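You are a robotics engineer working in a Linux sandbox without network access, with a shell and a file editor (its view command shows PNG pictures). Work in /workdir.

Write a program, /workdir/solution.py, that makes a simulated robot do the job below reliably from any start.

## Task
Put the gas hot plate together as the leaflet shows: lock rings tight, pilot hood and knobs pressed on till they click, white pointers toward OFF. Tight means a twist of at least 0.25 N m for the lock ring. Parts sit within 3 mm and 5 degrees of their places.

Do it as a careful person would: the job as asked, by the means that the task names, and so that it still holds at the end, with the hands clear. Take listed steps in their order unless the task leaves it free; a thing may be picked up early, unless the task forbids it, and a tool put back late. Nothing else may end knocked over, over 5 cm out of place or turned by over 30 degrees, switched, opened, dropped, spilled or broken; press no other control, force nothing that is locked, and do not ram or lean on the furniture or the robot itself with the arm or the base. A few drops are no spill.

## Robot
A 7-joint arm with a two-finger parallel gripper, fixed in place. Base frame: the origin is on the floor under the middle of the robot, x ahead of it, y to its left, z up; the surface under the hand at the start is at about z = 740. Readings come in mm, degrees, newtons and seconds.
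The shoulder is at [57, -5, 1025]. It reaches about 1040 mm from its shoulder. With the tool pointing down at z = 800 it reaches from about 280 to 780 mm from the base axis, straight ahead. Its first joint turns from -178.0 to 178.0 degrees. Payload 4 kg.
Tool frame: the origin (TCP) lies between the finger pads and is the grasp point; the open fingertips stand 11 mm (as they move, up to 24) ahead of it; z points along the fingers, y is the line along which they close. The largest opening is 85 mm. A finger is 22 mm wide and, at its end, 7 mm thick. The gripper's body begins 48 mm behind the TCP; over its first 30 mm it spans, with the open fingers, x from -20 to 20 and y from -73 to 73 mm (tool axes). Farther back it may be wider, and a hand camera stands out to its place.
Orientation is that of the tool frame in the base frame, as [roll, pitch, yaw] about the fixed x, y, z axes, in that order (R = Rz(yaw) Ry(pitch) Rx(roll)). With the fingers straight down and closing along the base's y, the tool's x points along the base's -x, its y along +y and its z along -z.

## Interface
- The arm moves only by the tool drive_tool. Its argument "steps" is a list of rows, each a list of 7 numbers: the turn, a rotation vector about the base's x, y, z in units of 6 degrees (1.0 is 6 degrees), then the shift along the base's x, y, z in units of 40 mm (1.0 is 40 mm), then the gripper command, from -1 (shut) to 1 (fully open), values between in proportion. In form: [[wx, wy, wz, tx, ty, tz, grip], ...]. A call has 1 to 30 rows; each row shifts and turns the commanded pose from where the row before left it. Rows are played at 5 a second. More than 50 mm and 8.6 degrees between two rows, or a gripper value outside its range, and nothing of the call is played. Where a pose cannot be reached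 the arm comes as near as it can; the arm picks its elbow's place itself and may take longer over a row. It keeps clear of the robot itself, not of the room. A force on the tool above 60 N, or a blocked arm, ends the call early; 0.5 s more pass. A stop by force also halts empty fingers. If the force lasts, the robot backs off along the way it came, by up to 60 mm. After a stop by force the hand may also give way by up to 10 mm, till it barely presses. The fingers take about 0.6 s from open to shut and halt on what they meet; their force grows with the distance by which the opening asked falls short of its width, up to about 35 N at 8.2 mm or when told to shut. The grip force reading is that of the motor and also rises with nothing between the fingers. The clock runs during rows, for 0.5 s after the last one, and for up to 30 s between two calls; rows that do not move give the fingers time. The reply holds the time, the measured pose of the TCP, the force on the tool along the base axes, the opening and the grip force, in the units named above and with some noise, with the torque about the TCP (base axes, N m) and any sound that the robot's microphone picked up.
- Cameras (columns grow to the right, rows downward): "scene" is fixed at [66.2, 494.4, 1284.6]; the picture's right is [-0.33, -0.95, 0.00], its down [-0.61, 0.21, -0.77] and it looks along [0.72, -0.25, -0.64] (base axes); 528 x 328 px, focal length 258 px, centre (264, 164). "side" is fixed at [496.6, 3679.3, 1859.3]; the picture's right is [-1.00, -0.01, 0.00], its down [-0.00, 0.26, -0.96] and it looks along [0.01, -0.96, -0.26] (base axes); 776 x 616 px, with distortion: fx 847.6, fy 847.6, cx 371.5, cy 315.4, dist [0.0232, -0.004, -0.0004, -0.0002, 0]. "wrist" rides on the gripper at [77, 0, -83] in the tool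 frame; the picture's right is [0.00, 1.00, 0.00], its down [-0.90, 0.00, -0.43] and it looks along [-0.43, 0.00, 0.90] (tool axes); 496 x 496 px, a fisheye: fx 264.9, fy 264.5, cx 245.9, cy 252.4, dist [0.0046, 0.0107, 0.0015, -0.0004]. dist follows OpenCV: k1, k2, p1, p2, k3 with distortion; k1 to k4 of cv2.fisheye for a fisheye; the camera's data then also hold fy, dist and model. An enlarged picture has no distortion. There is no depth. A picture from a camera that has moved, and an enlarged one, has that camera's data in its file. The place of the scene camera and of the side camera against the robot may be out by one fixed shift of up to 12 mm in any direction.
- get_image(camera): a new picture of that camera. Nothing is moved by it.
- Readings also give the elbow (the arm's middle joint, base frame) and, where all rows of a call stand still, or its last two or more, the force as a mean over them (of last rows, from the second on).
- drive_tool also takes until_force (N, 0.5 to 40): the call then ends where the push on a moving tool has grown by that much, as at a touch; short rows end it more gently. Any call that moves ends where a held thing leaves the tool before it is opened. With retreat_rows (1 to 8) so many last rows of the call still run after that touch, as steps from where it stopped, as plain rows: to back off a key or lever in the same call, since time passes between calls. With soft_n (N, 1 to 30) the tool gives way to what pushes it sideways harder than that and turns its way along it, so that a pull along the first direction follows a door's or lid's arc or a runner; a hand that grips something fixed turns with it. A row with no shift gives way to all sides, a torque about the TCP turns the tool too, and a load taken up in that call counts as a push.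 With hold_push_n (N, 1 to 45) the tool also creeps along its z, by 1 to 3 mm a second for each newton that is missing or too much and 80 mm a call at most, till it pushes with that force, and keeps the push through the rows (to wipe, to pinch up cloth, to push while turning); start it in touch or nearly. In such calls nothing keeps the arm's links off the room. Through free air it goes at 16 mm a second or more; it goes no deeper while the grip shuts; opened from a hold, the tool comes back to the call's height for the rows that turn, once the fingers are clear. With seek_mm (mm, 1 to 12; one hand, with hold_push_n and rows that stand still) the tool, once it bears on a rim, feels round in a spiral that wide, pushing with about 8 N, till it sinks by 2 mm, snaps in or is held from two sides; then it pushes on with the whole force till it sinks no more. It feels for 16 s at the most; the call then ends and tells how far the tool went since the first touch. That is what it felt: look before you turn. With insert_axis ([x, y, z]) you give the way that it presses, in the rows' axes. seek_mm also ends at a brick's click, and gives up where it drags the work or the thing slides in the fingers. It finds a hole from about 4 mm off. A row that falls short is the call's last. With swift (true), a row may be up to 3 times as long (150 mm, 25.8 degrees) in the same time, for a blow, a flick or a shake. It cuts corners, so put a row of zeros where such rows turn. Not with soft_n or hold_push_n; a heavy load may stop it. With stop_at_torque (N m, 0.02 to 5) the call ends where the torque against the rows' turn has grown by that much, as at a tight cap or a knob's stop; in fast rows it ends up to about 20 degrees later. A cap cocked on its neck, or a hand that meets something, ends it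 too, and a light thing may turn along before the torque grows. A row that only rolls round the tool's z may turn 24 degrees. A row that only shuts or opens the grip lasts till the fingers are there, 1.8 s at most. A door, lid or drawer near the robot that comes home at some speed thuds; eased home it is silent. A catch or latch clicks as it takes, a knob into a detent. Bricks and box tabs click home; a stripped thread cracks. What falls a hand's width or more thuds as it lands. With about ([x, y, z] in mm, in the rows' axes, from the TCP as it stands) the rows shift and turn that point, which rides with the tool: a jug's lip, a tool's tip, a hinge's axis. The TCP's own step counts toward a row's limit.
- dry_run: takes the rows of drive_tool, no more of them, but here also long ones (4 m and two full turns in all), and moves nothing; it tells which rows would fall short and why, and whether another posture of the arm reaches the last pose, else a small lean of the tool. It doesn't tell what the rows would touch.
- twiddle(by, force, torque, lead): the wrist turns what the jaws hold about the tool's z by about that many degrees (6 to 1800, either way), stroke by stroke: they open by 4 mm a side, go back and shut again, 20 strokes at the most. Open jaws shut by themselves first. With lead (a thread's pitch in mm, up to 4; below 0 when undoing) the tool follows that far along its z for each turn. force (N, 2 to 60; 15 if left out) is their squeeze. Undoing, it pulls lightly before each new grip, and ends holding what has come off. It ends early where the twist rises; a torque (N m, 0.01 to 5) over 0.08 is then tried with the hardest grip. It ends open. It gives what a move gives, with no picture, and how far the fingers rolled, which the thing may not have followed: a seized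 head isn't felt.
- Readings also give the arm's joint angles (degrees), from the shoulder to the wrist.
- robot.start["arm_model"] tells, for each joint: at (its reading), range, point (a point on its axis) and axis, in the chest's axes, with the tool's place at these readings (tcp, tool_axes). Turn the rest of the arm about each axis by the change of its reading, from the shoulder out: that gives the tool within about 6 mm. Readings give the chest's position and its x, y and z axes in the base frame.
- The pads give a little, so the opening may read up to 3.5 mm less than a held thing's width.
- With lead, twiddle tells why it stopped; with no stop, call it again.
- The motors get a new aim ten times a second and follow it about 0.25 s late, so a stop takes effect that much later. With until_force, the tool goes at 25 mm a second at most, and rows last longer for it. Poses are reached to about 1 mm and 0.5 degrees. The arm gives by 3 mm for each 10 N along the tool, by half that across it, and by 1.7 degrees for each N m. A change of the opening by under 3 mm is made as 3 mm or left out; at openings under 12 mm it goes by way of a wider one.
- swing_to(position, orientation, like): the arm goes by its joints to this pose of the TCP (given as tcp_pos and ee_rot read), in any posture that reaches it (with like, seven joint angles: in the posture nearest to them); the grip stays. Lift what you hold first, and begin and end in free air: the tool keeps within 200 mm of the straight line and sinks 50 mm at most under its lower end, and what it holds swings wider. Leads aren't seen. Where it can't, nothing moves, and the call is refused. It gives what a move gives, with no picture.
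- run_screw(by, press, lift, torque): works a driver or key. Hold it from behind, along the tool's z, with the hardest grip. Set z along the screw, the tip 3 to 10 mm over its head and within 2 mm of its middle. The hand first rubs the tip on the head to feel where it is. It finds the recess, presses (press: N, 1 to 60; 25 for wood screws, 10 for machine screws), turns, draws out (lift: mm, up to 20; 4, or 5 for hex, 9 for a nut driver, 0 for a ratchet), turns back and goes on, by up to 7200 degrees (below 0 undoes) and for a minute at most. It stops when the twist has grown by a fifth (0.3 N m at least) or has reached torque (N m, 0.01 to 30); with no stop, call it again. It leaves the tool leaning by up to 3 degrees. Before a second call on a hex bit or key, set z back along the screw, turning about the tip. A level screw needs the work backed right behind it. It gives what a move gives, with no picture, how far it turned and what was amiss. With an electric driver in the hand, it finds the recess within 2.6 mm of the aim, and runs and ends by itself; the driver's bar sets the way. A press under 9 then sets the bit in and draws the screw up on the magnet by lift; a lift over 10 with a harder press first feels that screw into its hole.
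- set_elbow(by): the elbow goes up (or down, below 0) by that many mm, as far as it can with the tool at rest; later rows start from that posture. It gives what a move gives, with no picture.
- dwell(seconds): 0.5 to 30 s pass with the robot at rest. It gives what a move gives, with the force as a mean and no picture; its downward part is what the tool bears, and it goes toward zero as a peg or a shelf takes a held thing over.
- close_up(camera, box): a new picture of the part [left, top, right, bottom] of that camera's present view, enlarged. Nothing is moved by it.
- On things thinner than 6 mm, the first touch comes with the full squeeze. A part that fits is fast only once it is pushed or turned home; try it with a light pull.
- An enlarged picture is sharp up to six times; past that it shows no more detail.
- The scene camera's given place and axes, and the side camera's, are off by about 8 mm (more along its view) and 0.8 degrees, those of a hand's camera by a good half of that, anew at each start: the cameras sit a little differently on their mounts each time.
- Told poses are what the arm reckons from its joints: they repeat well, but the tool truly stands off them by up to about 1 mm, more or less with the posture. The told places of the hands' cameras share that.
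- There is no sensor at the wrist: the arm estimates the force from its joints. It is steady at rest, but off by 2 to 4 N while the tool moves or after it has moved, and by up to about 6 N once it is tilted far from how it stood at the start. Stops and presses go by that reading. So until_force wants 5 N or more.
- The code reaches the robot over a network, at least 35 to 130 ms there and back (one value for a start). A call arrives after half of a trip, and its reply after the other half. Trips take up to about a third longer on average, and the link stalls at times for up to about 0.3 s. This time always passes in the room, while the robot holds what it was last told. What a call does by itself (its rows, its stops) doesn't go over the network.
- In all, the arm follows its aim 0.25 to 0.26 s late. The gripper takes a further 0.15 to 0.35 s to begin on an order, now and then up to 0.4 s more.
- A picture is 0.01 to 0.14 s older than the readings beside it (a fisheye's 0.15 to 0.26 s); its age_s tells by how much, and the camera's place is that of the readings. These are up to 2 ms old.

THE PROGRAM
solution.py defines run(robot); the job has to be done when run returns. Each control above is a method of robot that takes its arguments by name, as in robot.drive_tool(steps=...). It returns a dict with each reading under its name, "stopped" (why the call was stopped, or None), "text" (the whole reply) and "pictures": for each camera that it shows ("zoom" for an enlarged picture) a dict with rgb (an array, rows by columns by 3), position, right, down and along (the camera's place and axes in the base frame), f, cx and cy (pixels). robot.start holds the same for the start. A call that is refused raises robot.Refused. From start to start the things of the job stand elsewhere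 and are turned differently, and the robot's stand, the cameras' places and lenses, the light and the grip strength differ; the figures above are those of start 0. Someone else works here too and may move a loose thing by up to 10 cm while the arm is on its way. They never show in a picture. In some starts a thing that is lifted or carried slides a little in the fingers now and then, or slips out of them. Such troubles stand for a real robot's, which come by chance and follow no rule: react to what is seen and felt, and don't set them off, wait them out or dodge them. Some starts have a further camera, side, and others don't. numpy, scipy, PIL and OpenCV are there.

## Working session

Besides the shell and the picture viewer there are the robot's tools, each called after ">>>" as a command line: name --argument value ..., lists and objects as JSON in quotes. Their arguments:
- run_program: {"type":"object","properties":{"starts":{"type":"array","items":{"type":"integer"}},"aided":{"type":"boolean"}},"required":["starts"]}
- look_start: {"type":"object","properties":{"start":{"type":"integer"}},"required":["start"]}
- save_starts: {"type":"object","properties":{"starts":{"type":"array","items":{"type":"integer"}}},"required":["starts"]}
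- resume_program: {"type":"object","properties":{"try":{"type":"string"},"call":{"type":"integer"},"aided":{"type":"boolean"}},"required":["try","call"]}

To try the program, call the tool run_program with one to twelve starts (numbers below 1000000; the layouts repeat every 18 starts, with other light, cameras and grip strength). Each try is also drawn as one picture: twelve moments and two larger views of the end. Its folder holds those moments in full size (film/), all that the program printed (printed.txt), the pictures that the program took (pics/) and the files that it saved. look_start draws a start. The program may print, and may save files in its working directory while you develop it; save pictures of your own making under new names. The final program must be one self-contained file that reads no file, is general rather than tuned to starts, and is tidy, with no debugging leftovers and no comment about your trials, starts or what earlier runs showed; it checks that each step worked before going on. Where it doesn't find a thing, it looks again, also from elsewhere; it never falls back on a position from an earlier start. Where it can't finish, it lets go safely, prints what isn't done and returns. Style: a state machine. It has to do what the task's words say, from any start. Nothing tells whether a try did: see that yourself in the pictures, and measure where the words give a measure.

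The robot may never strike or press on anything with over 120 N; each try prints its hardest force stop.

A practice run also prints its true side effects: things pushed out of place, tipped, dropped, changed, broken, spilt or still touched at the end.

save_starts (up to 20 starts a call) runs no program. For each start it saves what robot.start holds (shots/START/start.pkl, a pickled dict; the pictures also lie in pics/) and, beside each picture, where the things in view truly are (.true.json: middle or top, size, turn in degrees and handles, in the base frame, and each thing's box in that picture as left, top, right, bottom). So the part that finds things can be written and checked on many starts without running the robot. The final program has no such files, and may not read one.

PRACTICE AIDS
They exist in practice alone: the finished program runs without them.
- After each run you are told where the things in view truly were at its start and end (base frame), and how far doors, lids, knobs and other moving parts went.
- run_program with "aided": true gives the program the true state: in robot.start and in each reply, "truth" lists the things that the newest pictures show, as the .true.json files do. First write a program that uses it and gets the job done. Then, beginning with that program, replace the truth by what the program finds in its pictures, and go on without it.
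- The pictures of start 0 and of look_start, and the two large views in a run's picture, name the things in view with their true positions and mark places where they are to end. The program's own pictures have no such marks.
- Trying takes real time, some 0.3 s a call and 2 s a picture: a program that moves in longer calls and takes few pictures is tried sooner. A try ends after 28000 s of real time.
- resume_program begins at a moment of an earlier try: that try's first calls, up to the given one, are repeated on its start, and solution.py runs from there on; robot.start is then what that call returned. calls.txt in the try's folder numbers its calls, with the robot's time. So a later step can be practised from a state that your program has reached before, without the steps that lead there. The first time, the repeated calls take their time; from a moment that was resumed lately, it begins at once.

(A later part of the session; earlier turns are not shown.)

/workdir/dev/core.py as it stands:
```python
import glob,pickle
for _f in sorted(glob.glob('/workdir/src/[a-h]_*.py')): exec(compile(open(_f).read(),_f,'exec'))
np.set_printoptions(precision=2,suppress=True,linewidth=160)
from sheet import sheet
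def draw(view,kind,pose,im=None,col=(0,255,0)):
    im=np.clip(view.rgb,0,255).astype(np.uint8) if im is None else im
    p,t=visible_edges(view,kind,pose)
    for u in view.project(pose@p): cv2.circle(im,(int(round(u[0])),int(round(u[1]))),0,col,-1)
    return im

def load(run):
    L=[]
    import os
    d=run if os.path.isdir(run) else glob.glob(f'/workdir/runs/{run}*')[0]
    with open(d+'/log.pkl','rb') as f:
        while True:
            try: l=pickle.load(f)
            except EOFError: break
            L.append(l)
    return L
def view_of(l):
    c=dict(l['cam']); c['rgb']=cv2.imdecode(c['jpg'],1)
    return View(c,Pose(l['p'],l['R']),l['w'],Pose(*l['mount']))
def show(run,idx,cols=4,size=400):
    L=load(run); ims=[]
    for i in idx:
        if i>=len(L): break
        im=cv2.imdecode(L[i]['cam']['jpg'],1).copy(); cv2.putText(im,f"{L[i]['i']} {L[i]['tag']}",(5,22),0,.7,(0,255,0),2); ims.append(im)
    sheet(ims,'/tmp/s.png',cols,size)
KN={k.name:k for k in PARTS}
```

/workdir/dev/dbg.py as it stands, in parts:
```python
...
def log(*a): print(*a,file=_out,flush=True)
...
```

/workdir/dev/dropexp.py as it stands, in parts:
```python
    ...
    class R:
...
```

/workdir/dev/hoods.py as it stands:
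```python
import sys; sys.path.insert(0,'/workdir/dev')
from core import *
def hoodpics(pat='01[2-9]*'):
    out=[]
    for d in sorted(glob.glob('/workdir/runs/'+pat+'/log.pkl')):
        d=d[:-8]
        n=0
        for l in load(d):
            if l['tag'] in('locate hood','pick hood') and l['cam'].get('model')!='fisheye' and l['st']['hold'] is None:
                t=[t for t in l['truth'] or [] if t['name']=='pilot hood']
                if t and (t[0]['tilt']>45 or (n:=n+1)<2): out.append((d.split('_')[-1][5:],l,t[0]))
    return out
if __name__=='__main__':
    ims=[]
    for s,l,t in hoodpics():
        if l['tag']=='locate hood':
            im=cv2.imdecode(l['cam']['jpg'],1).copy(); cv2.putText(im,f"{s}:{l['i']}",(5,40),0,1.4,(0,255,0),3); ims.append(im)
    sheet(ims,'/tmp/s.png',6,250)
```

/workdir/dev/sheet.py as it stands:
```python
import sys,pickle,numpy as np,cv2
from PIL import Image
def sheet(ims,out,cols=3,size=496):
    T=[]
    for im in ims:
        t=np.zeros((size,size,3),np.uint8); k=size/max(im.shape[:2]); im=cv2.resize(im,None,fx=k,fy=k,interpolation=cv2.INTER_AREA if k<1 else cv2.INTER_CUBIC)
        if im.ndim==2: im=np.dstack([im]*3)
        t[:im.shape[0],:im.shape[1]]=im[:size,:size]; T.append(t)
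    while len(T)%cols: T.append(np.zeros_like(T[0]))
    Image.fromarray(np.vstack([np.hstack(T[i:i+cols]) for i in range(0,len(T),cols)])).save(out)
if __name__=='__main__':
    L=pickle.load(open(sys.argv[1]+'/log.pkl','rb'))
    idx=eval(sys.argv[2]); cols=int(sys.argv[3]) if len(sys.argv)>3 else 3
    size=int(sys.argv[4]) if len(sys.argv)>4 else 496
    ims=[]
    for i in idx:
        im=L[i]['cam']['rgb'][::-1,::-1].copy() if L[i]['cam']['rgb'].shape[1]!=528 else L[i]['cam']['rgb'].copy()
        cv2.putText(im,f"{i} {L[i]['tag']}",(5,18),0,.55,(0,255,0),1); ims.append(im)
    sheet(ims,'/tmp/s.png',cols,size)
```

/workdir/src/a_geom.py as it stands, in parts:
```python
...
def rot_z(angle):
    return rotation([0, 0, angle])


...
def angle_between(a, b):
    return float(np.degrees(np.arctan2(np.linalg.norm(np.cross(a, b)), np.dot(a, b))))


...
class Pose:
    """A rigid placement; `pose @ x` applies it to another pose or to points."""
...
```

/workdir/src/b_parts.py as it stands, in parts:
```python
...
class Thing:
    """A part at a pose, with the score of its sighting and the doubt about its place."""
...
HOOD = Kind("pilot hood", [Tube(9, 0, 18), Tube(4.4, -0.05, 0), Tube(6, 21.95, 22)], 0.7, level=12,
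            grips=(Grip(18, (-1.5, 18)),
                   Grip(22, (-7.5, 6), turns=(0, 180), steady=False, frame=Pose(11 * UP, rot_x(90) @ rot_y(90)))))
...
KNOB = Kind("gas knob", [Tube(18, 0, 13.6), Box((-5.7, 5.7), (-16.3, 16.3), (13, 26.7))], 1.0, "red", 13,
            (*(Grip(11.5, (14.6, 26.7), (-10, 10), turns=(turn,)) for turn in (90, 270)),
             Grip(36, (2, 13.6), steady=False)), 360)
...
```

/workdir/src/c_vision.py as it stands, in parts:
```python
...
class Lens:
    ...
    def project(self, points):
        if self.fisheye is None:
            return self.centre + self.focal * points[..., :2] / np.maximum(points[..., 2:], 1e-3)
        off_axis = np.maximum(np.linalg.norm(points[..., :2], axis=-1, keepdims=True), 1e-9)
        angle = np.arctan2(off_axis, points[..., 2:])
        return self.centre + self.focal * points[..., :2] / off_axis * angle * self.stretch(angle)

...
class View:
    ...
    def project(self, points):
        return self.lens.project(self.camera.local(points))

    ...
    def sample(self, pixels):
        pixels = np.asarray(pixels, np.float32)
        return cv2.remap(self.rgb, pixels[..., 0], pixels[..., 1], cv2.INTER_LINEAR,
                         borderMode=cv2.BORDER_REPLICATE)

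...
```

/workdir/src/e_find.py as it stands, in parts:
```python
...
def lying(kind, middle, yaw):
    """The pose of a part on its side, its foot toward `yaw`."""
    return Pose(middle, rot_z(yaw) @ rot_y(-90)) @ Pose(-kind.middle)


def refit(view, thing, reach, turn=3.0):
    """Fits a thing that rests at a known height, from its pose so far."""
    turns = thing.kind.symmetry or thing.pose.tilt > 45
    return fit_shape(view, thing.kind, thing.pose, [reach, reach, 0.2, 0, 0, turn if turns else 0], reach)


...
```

>>> run_program --starts '[19,20,22,31]' --aided true

```text
start 19: the program ran to its end; ended at 14432 s after 10795 calls; force stops 0; side effects: none; picture: runs/015_start19/film.png
truly, at the start (base frame, mm): gas hot plate middle [602.0, -4.0, 786.0], turned -90.0 degrees; drip bowl middle [398.0, 301.0, 748.0], turned 89.0 degrees; large burner head middle [419.0, -180.0, 752.0], turned -96.0 degrees; large burner cap middle [519.0, 257.0, 747.0], turned -52.0 degrees; pan grate middle [673.0, 319.0, 771.0], turned 23.0 degrees; drip bowl middle [481.0, -289.0, 748.0], turned -91.0 degrees; small burner head middle [429.0, 417.0, 752.0], turned 1.0 degrees; small burner cap middle [419.0, -8.0, 747.0], turned -147.0 degrees; pan grate middle [677.0, -329.0, 771.0], turned -165.0 degrees; lock ring middle [475.0, 488.0, 746.0], turned 114.0 degrees; gas knob middle [573.0, 472.0, 753.0], turned -64.0 degrees; lock ring middle [430.0, -440.0, 746.0], turned -44.0 degrees; gas knob middle [624.0, -491.0, 753.0], turned -151.0 degrees; pilot hood middle [400.0, -71.0, 749.0], turned 96.0 degrees
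truly, at the end (base frame, mm): gas hot plate middle [602.0, -4.0, 786.0], turned -90.0 degrees; drip bowl middle [447.0, 258.0, 757.0], turned 83.0 degrees; large burner head middle [384.0, -169.0, 752.0], turned -74.0 degrees; large burner cap middle [519.0, 259.0, 748.0], turned -48.0 degrees; pan grate middle [744.0, 299.0, 771.0], turned 25.0 degrees; drip bowl middle [556.0, -212.0, 791.0], turned -72.0 degrees; small burner head middle [435.0, 410.0, 752.0], turned 100.0 degrees; small burner cap middle [419.0, -8.0, 747.0], turned -147.0 degrees; pan grate middle [677.0, -330.0, 771.0], turned -165.0 degrees; lock ring middle [472.0, 495.0, 746.0], turned 121.0 degrees; gas knob middle [573.0, 472.0, 753.0], turned -64.0 degrees; lock ring middle [584.0, -263.0, 764.0], turned 32.0 degrees; gas knob middle [624.0, -491.0, 753.0], turned -151.0 degrees; pilot hood middle [554.0, -70.0, 821.0], turned 139.0 degrees
DROP pilot hood from [542. -74. 879.] moved 13 tilt 0 foot 810.0
DROP drip bowl from [ 521. -240.  883.] moved 52 tilt 62 foot 725.0
DROP drip bowl from [466. 213. 883.] moved 49 tilt 8 foot 738.0
DROP lock ring from [474. 487. 869.] moved 8 tilt 0 foot 740.0
DROP lock ring from [ 583. -223.  877.] moved 40 tilt 113 foot 737.0
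DROP large burner head from [ 440. -165.  890.] moved 56 tilt 180 foot 740.0
DROP small burner head from [476. 371. 892.] moved 57 tilt 180 foot 740.0
SURVEY: the arm fell short
SURVEY: the arm fell short
SURVEY: the arm fell short
SURVEY: the arm fell short
SURVEY: the arm fell short
SURVEY: the arm fell short
SURVEY: the arm fell short
SURVEY: the arm fell short
Not done: large burner cap, small burner cap, pan grate, pan grate, gas knob, gas knob

start 20: the program ran to its end; ended at 556 s after 420 calls; force stops 0; side effects: none; picture: runs/015_start20/film.png
truly, at the start (base frame, mm): gas hot plate middle [720.0, -11.0, 786.0], turned -93.0 degrees; drip bowl middle [523.0, 297.0, 748.0], turned -84.0 degrees; large burner head middle [490.0, -99.0, 752.0], turned -18.0 degrees; large burner cap middle [478.0, 46.0, 747.0], turned -149.0 degrees; pan grate middle [761.0, 294.0, 771.0], turned 27.0 degrees; drip bowl middle [507.0, -325.0, 748.0], turned -92.0 degrees; small burner head middle [522.0, 183.0, 752.0], turned 91.0 degrees; small burner cap middle [630.0, -250.0, 747.0], turned -120.0 degrees; pan grate middle [802.0, -321.0, 771.0], turned 2.0 degrees; lock ring middle [604.0, 429.0, 746.0], turned 61.0 degrees; gas knob middle [820.0, 439.0, 753.0], turned 121.0 degrees; lock ring middle [556.0, -488.0, 746.0], turned 171.0 degrees; gas knob middle [498.0, -179.0, 753.0], turned -61.0 degrees; pilot hood middle [559.0, 58.0, 749.0], turned -115.0 degrees
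truly, at the end (base frame, mm): gas hot plate middle [720.0, -11.0, 786.0], turned -93.0 degrees; drip bowl middle [676.0, 171.0, 818.0], turned -106.0 degrees; large burner head middle [642.0, -7.0, 826.0], turned -31.0 degrees; large burner cap middle [560.0, 16.0, 747.0], turned 92.0 degrees; pan grate middle [761.0, 294.0, 771.0], turned 27.0 degrees; drip bowl middle [603.0, -256.0, 760.0], turned -84.0 degrees; small burner head middle [669.0, 31.0, 823.0], turned 90.0 degrees; small burner cap middle [628.0, -253.0, 749.0], turned -124.0 degrees; pan grate middle [802.0, -321.0, 771.0], turned 2.0 degrees; lock ring middle [621.0, 324.0, 746.0], turned 135.0 degrees; gas knob middle [820.0, 439.0, 753.0], turned 121.0 degrees; lock ring middle [658.0, -348.0, 746.0], turned -168.0 degrees; gas knob middle [498.0, -179.0, 753.0], turned -61.0 degrees; pilot hood middle [700.0, 225.0, 749.0], turned -167.0 degrees
DROP pilot hood from [649. 213. 857.] moved 52 tilt 90 foot 738.0
DROP drip bowl from [676. 127. 882.] moved 44 tilt 0 foot 810.0
DROP drip bowl from [ 628. -200.  882.] moved 62 tilt 11 foot 739.0
DROP lock ring from [672. 322. 877.] moved 51 tilt 180 foot 740.0
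DROP lock ring from [ 653. -353.  877.] moved 7 tilt 0 foot 740.0
DROP large burner head from [625. -31. 890.] moved 32 tilt 35 foot 796.0
DROP small burner head from [664.  40. 892.] moved 11 tilt 6 foot 808.0
PICK: the large burner cap is not where it was
DROP large burner cap from [562.  44. 903.] moved 28 tilt 0 foot 740.0
The small burner cap was not found.
Not done: small burner cap, pan grate, pan grate, gas knob, gas knob

start 22: the program ran to its end; ended at 618 s after 425 calls; force stops 0; side effects: none; picture: runs/015_start22/film.png
truly, at the start (base frame, mm): gas hot plate middle [741.0, -15.0, 786.0], turned 86.0 degrees; drip bowl middle [519.0, 281.0, 748.0], turned -85.0 degrees; large burner head middle [538.0, -116.0, 752.0], turned -64.0 degrees; large burner cap middle [497.0, 91.0, 747.0], turned -8.0 degrees; pan grate middle [766.0, 365.0, 771.0], turned -53.0 degrees; drip bowl middle [541.0, -286.0, 748.0], turned -89.0 degrees; small burner head middle [482.0, 163.0, 752.0], turned -83.0 degrees; small burner cap middle [514.0, -30.0, 747.0], turned -22.0 degrees; pan grate middle [755.0, -394.0, 771.0], turned 56.0 degrees; lock ring middle [614.0, 399.0, 746.0], turned -162.0 degrees; gas knob middle [495.0, 433.0, 753.0], turned 87.0 degrees; lock ring middle [546.0, -483.0, 746.0], turned 19.0 degrees; gas knob middle [536.0, -411.0, 753.0], turned 166.0 degrees; pilot hood middle [474.0, -193.0, 749.0], turned 52.0 degrees
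truly, at the end (base frame, mm): gas hot plate middle [741.0, -15.0, 786.0], turned 86.0 degrees; drip bowl middle [531.0, 274.0, 748.0], turned -86.0 degrees; large burner head middle [549.0, -184.0, 752.0], turned 89.0 degrees; large burner cap middle [564.0, -10.0, 747.0], turned 161.0 degrees; pan grate middle [763.0, 60.0, 841.0], turned -80.0 degrees; drip bowl middle [569.0, -270.0, 748.0], turned -86.0 degrees; small burner head middle [580.0, 203.0, 752.0], turned 2.0 degrees; small burner cap middle [617.0, 18.0, 747.0], turned 144.0 degrees; pan grate middle [778.0, -224.0, 804.0], turned 130.0 degrees; lock ring middle [630.0, 337.0, 746.0], turned -162.0 degrees; gas knob middle [495.0, 433.0, 753.0], turned 87.0 degrees; lock ring middle [605.0, -409.0, 746.0], turned 31.0 degrees; gas knob middle [724.0, -224.0, 753.0], turned -138.0 degrees; pilot hood middle [647.0, -295.0, 749.0], turned -163.0 degrees
DROP pilot hood from [ 545. -180.  877.] moved 166 tilt 90 foot 738.0
DROP drip bowl from [ 534. -324.  882.] moved 66 tilt 0 foot 740.0
DROP drip bowl from [556. 225. 880.] moved 55 tilt 0 foot 740.0
DROP lock ring from [ 589. -433.  876.] moved 29 tilt 0 foot 740.0
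DROP lock ring from [613. 398. 875.] moved 64 tilt 0 foot 740.0
DROP large burner head from [ 538. -116.  869.] moved 69 tilt 180 foot 740.0
DROP small burner head from [510. 159. 896.] moved 83 tilt 180 foot 740.0
DROP large burner cap from [639.  -8. 907.] moved 75 tilt 180 foot 740.0
DROP small burner cap from [625.  13. 909.] moved 9 tilt 180 foot 740.0
DROP pan grate from [731.  59. 921.] moved 32 tilt 0 foot 810.0
DROP pan grate from [ 764. -302.  967.] moved 79 tilt 27 foot 739.0
DROP gas knob from [ 671. -316.  895.] moved 106 tilt 131 foot 731.0
The gas knob lies where the hand cannot take it.
Not done: gas knob

start 31: the program ran to its end; ended at 3819 s after 2637 calls; force stops 0; side effects: none; picture: runs/015_start31/film.png
truly, at the start (base frame, mm): gas hot plate middle [614.0, 312.0, 786.0], turned -51.0 degrees; drip bowl middle [295.0, 411.0, 748.0], turned -52.0 degrees; large burner head middle [541.0, 60.0, 752.0], turned -21.0 degrees; large burner cap middle [423.0, 197.0, 747.0], turned 103.0 degrees; pan grate middle [422.0, 607.0, 771.0], turned 124.0 degrees; drip bowl middle [746.0, 55.0, 748.0], turned -41.0 degrees; small burner head middle [361.0, 289.0, 752.0], turned -93.0 degrees; small burner cap middle [500.0, 141.0, 747.0], turned -16.0 degrees; pan grate middle [901.0, 173.0, 771.0], turned 122.0 degrees; lock ring middle [271.0, 644.0, 746.0], turned 132.0 degrees; gas knob middle [236.0, 523.0, 753.0], turned -167.0 degrees; lock ring middle [991.0, -39.0, 746.0], turned 83.0 degrees; gas knob middle [654.0, -41.0, 753.0], turned -106.0 degrees; pilot hood middle [277.0, 287.0, 749.0], turned -115.0 degrees
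truly, at the end (base frame, mm): gas hot plate middle [614.0, 312.0, 786.0], turned -51.0 degrees; drip bowl middle [392.0, 443.0, 748.0], turned -78.0 degrees; large burner head middle [585.0, 287.0, 822.0], turned 8.0 degrees; large burner cap middle [399.0, 296.0, 747.0], turned 78.0 degrees; pan grate middle [488.0, 538.0, 771.0], turned 128.0 degrees; drip bowl middle [715.0, 137.0, 796.0], turned -15.0 degrees; small burner head middle [346.0, 326.0, 754.0], turned 93.0 degrees; small burner cap middle [564.0, 106.0, 747.0], turned 98.0 degrees; pan grate middle [888.0, 154.0, 771.0], turned 134.0 degrees; lock ring middle [467.0, 513.0, 746.0], turned 143.0 degrees; gas knob middle [236.0, 523.0, 753.0], turned -167.0 degrees; lock ring middle [824.0, 130.0, 746.0], turned 148.0 degrees; gas knob middle [654.0, -41.0, 753.0], turned -106.0 degrees; pilot hood middle [276.0, 278.0, 749.0], turned 158.0 degrees
DROP pilot hood from [282. 296. 873.] moved 19 tilt 87 foot 736.0
DROP drip bowl from [382. 461. 883.] moved 20 tilt 0 foot 740.0
PICK: the fingers met something
LOCATE: what looked like a drip bowl is none
DROP drip bowl from [715. 101. 882.] moved 36 tilt 57 foot 725.0
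DROP lock ring from [466. 517. 879.] moved 4 tilt 0 foot 740.0
DROP lock ring from [839. 131. 879.] moved 15 tilt 180 foot 740.0
DROP large burner head from [584. 272. 892.] moved 15 tilt 0 foot 810.0
DROP small burner head from [389. 292. 893.] moved 55 tilt 42 foot 729.0
DROP large burner cap from [464. 239. 904.] moved 86 tilt 0 foot 740.0
DROP small burner cap from [528. 153. 906.] moved 59 tilt 180 foot 740.0
DROP pan grate from [435. 542. 931.] moved 53 tilt 0 foot 740.0
PICK: the arm fell short
RECOVER: the arm fell short
SURVEY: the arm fell short
SURVEY: the arm fell short
The pan grate was not found.
Not done: pan grate, gas knob, gas knob
```

```bash
cd /workdir; du -sh runs/015*; for s in 19 31; do grep -n "^[A-Z]" runs/015_start$s/out.txt | sed 's/ #.*//; s/^[0-9]*://' | uniq -c | tail -12; grep -m3 "TROUBLE the arm fell" runs/015_start$s/out.txt | cut -c1-330; done; grep -B4 -m1 "TROUBLE the arm fell" runs/015_start31/out.txt | cut -c1-250
```

```text
2.1G	runs/015_start19
84M	runs/015_start20
67M	runs/015_start22
488M	runs/015_start31
     46 SURVEY large burner cap
      1 RECOVER large burner cap
     44 SURVEY large burner cap
      1 RECOVER large burner cap
     44 SURVEY large burner cap
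      1 RECOVER large burner cap
     47 SURVEY large burner cap
      1 RECOVER large burner cap
     42 SURVEY large burner cap
      1 RECOVER large burner cap
     47 SURVEY large burner cap
      1 FINISH large burner cap
   TROUBLE the arm fell short | #1116 drive_tool 7  1498.5 [553.7, 473.2, 1055.4] [-179.8, -32.3, 44.0] F [-2.5, 0.4, 0.0] T [-0.15, -0.37, -0.27] w 85.0 0.0
   TROUBLE the arm fell short | #2273 drive_tool 4  3040.1 [437.3, -360.1, 1020.8] [-179.5, -15.9, -44.5] F [-1.9, 1.5, 0.5] T [-0.28, -0.25, 0.02] w 85.0 0.0
   TROUBLE the arm fell short | #3716 drive_tool 7  4963.6 [436.1, -358.5, 1060.8] [-179.2, -15.7, -44.7] F [1.0, 1.4, 0.7] T [0.01, 0.09, -0.33] w 85.0 0.0
      1 PICK small burner cap
      1 LOCATE pan grate
      1 PICK pan grate
      1 LOCATE pan grate
      1 PICK pan grate
      2 RECOVER pan grate
     17 SURVEY pan grate
      1 RECOVER pan grate
     18 SURVEY pan grate
      1 RECOVER pan grate
      4 SURVEY pan grate
      1 FINISH pan grate
   TROUBLE the arm fell short | #422 drive_tool 6  579.9 [854.7, 147.7, 839.0] [-179.4, -18.7, 31.6] F [2.0, 1.0, -4.8] T [-0.35, 0.68, -0.08] w 8.1 24.3
   TROUBLE the arm fell short | #424 drive_tool 6  583.0 [852.9, 147.5, 904.0] [-179.9, -20.2, 31.7] F [0.9, -0.1, -0.8] T [0.12, 0.37, -0.07] w 23.7 0.1
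   TROUBLE the arm fell short | #1326 drive_tool 8  1890.4 [206.0, 492.8, 1019.8] [179.2, -14.6, 76.3] F [-0.2, -1.0, 0.6] T [-0.02, 0.14, 0.09] w 85.1 0.0
   plan  5.5 w6.5 (8,-18,24) (8,-19,22)
PICK pan grate #411 t=564.6
   pic 113 grate s0.73 n710 d [-0.08 -0.37 -0.25] turn [-0.  0. -0.] tilt 0.0 err [-0.3 -0.3 -0.5] true yaw 122.0 tilt 0 foot 740.0
   pic 114 grate s0.68 n598 d [ 0.38  0.16 -0.09] turn [-0.  0. -0.] tilt 0.0 err [ 0.  -0.2 -0.6] true yaw 122.0 tilt 0 foot 740.0
   TROUBLE the arm fell short | #422 drive_tool 6  579.9 [854.7, 147.7, 839.0] [-179.4, -18.7, 31.6] F [2.0, 1.0, -4.8] T [-0.35, 0.68, -0.08] w 8.1 24.3
```

```bash
cd /workdir; grep -h -E "left the tool|thud" runs/01[0-3]*/calls.txt runs/01[0-3]*/trace.txt 2>/dev/null | cut -c1-200 | head -20; df -h /workdir | tail -1
```

```text
#36 drive_tool 18  62.9 [402.9, -81.4, 899.8] [-178.7, 34.0, -82.3] F [-2.0, 0.4, 0.1] T [-0.35, -0.24, -0.24] w 0.0 23.8 heard: thud stopped in row 1: the held thing left the tool; the commanded pose
#210 drive_tool 6  281.6 [428.6, 250.2, 811.0] [180.0, -0.1, 30.1] F [0.6, 0.7, -1.5] T [-0.1, 0.07, -0.05] w 0.0 30.1 stopped in row 6: the held thing left the tool q [26.1, 36.9, -11.7, 104.7, 11.1,
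#99 drive_tool 26  157.9 [677.5, -356.2, 874.8] [-160.0, 27.3, -130.7] F [-0.5, 0.4, -0.9] T [-0.07, -0.22, -0.22] w 0.0 31.6 stopped in row 6: the held thing left the tool q [-40.4, 50.3, 1.1, 70.3, 
#537 drive_tool 6  941.1 [489.6, 434.1, 916.9] [-179.9, -15.0, -2.0] F [1.4, 2.6, -1.0] T [-0.4, 0.14, -0.18] w 0.0 22.0 heard: thud stopped in row 6: the held thing left the tool q [55.9, 40.4, 8.7, 
#559 drive_tool 19  969.9 [556.1, 397.4, 918.2] [180.0, -14.5, -2.5] F [-0.5, 0.7, 0.1] T [-0.35, -0.01, -0.17] w 0.0 21.9 heard: thud stopped in row 5: the held thing left the tool q [49.3, 43.0, 11.
#621 drive_tool 1  1057.7 [763.3, 435.5, 928.9] [-179.8, -40.3, -15.0] F [0.3, 0.0, 0.9] T [-0.2, 0.21, -0.1] w 23.7 0.0 heard: thud stops so far: 7 q [48.4, 68.5, 25.8, 25.4, 10.3, 65.4, -60.7]
/dev/vda        252G  5.1G   77G   7% /
```

```bash
cd /workdir; python3 - <<'E'
import sys,pickle,os,shutil,glob; sys.path.insert(0,'dev')
from core import *
for d in sorted(glob.glob('runs/015_*')):
    keep=[]
    with open(d+'/log.pkl','rb') as f:
        for _ in range(130):
            try: keep.append(pickle.load(f))
            except EOFError: break
    with open(d+'/log.pkl','wb') as f:
        for l in keep: pickle.dump(l,f)
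    shutil.rmtree(d+'/pics',ignore_errors=True)
ims=[]
for d in sorted(glob.glob('runs/015_*')):
    for l in load(d):
        if l['tag'].startswith('drop') and l['cam'].get('model')!='fisheye':
            v=view_of(l); n=l['tag'][5:]; c=v.camera.p+200*v.camera.R[:,2]
            t=min([t for t in l['truth'] if t['name']==n],key=lambda t:angle_between(t['centre']-v.camera.p,v.camera.R[:,2]))
            im=cv2.imdecode(l['cam']['jpg'],1).copy(); cv2.putText(im,f"{d[-2:]}:{l['i']} {t['tilt']}",(5,50),0,1.8,(0,255,0),4); ims.append(im)
sheet(ims,'/tmp/s.png',8,195); print(len(ims))
E
```

```text
37
```

View /tmp/s.png

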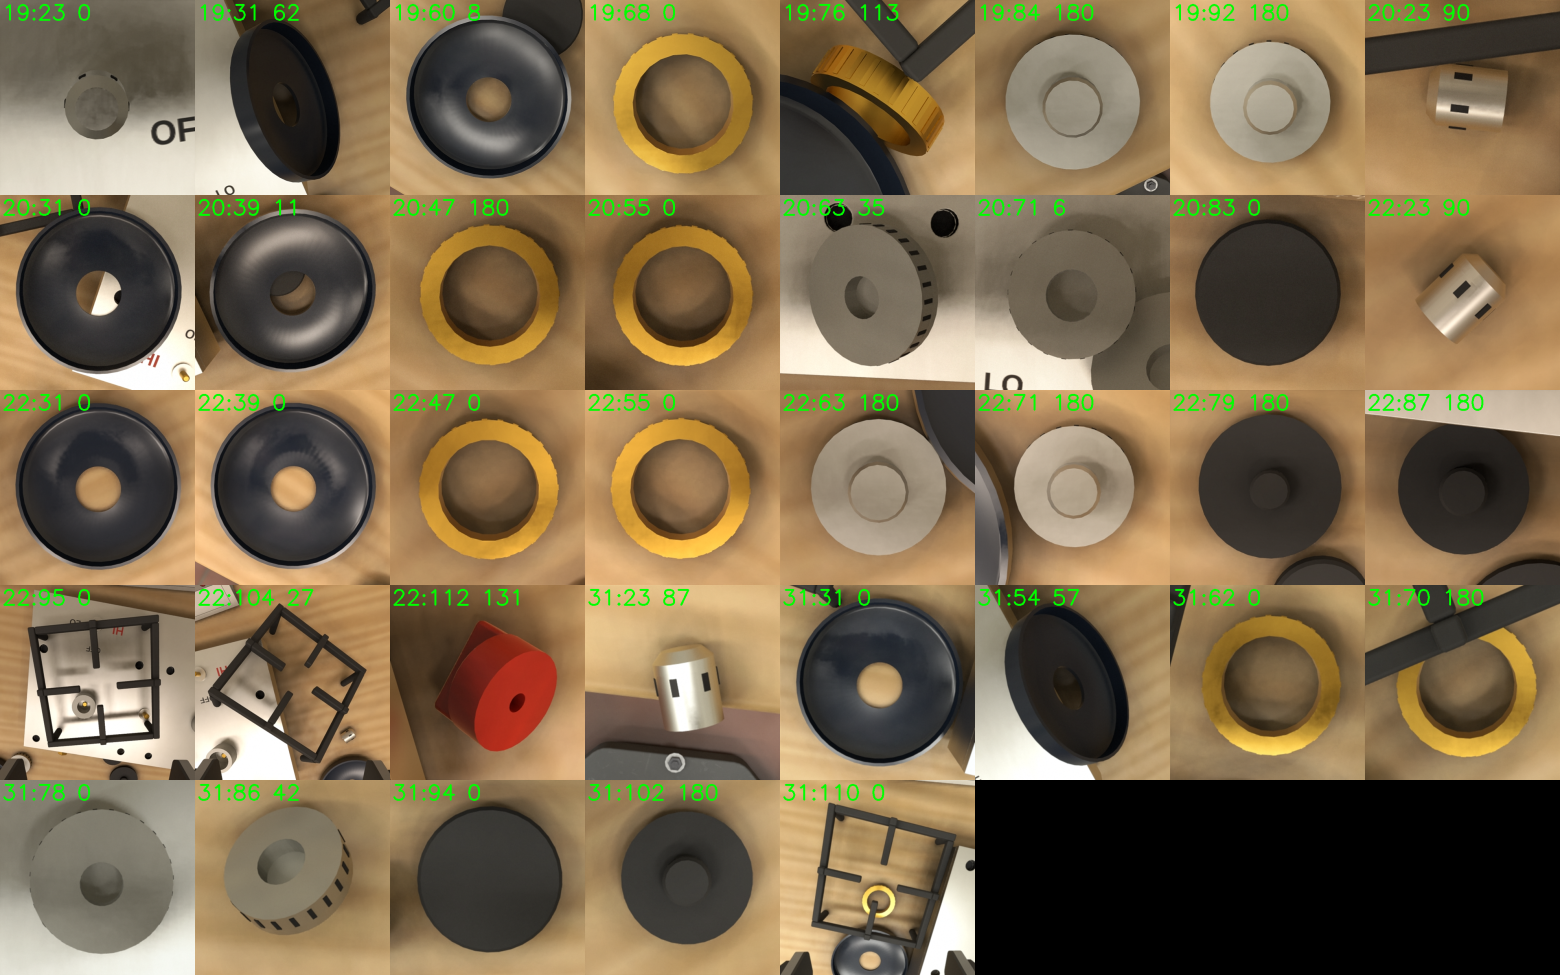

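```bash
cd /workdir; python3 - <<'E'
import sys; sys.path.insert(0,'dev')
from hoods import *
ims=[]
H={(s,l['i']):(l,t) for s,l,t in hoodpics()}
for key in [('24',22),('1',18),('22',18)]:
    l,t=H[key]; v=view_of(l)
    pose=min((lying(HOOD,t['centre'],t['yaw']+k) for k in(0,180)),key=lambda p:-refit(v,Thing(HOOD,p),1).support)
    pose=refit(v,Thing(HOOD,pose),1).pose
    a,z=np.meshgrid(np.radians(np.arange(-90,90,.5)),np.arange(26,-3,-.08))
    P=np.stack([9.15*np.cos(a),9.15*np.sin(a),z],-1)
    im=v.sample(v.project(pose@P)); g=im.mean(2); m=(g<55).astype(np.uint8)
    n,lab,st,c=cv2.connectedComponentsWithStats(m)
    print(key,[(round(-90+.5*c[i][0]),round(st[i,2]*.5*.16,1),round(26-.08*(st[i,1]+st[i,3]),1),round(26-.08*st[i,1],1)) for i in range(1,n) if st[i,4]>300])
    ims.append(im.astype(np.uint8))
for l in load('013_start20'):
    if l['tag']=='locate knob' and l['cam'].get('model')!='fisheye':
        v=view_of(l); t=min([t for t in l['truth'] if t['name']=='gas knob'],key=lambda t:angle_between(t['centre']-v.camera.p,v.camera.R[:,2]))
        pose=refit(v,Thing(KNOB,Pose([*t['centre'][:2],740],rot_z(t['yaw']))),1.5).pose
        x,y=np.meshgrid(np.arange(-22,22,.1),np.arange(22,-22,-.1))
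        im=v.sample(v.project(pose@np.stack([x,y,0*x+26.8],-1))); m=(im[...,2]>0.6*im[...,0])&(abs(x)<5)&(abs(y)<17.5)
        print(x[m].min(),x[m].max(),y[m].min(),y[m].max()); ims.append(im.astype(np.uint8))
sheet(ims[:5],'/tmp/s.png',5,280)
E
```

```text
('24', 22) [(-61, np.float64(2.9), np.float64(9.8), np.float64(15.4)), (62, np.float64(2.9), np.float64(9.8), np.float64(15.3)), (-1, np.float64(1.7), np.float64(10.1), np.float64(14.9)), (-1, np.float64(8.6), np.float64(-3.0), np.float64(-2.1))]
('1', 18) [(-69, np.float64(4.2), np.float64(21.2), np.float64(26.0)), (-62, np.float64(3.9), np.float64(8.6), np.float64(15.4)), (63, np.float64(3.4), np.float64(8.9), np.float64(15.3)), (0, np.float64(1.9), np.float64(9.7), np.float64(15.0)), (-44, np.float64(2.2), np.float64(0.0), np.float64(6.2))]
('22', 18) [(-61, np.float64(2.9), np.float64(9.3), np.float64(15.4)), (61, np.float64(2.8), np.float64(9.4), np.float64(15.4)), (0, np.float64(1.9), np.float64(9.8), np.float64(15.0))]
-1.59999999999971 1.3000000000003311 1.8999999999997144 17.299999999999933
-1.3999999999997073 1.3000000000003311 1.8999999999997144 17.499999999999936
-1.59999999999971 1.2000000000003297 1.9999999999997158 17.299999999999933
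```

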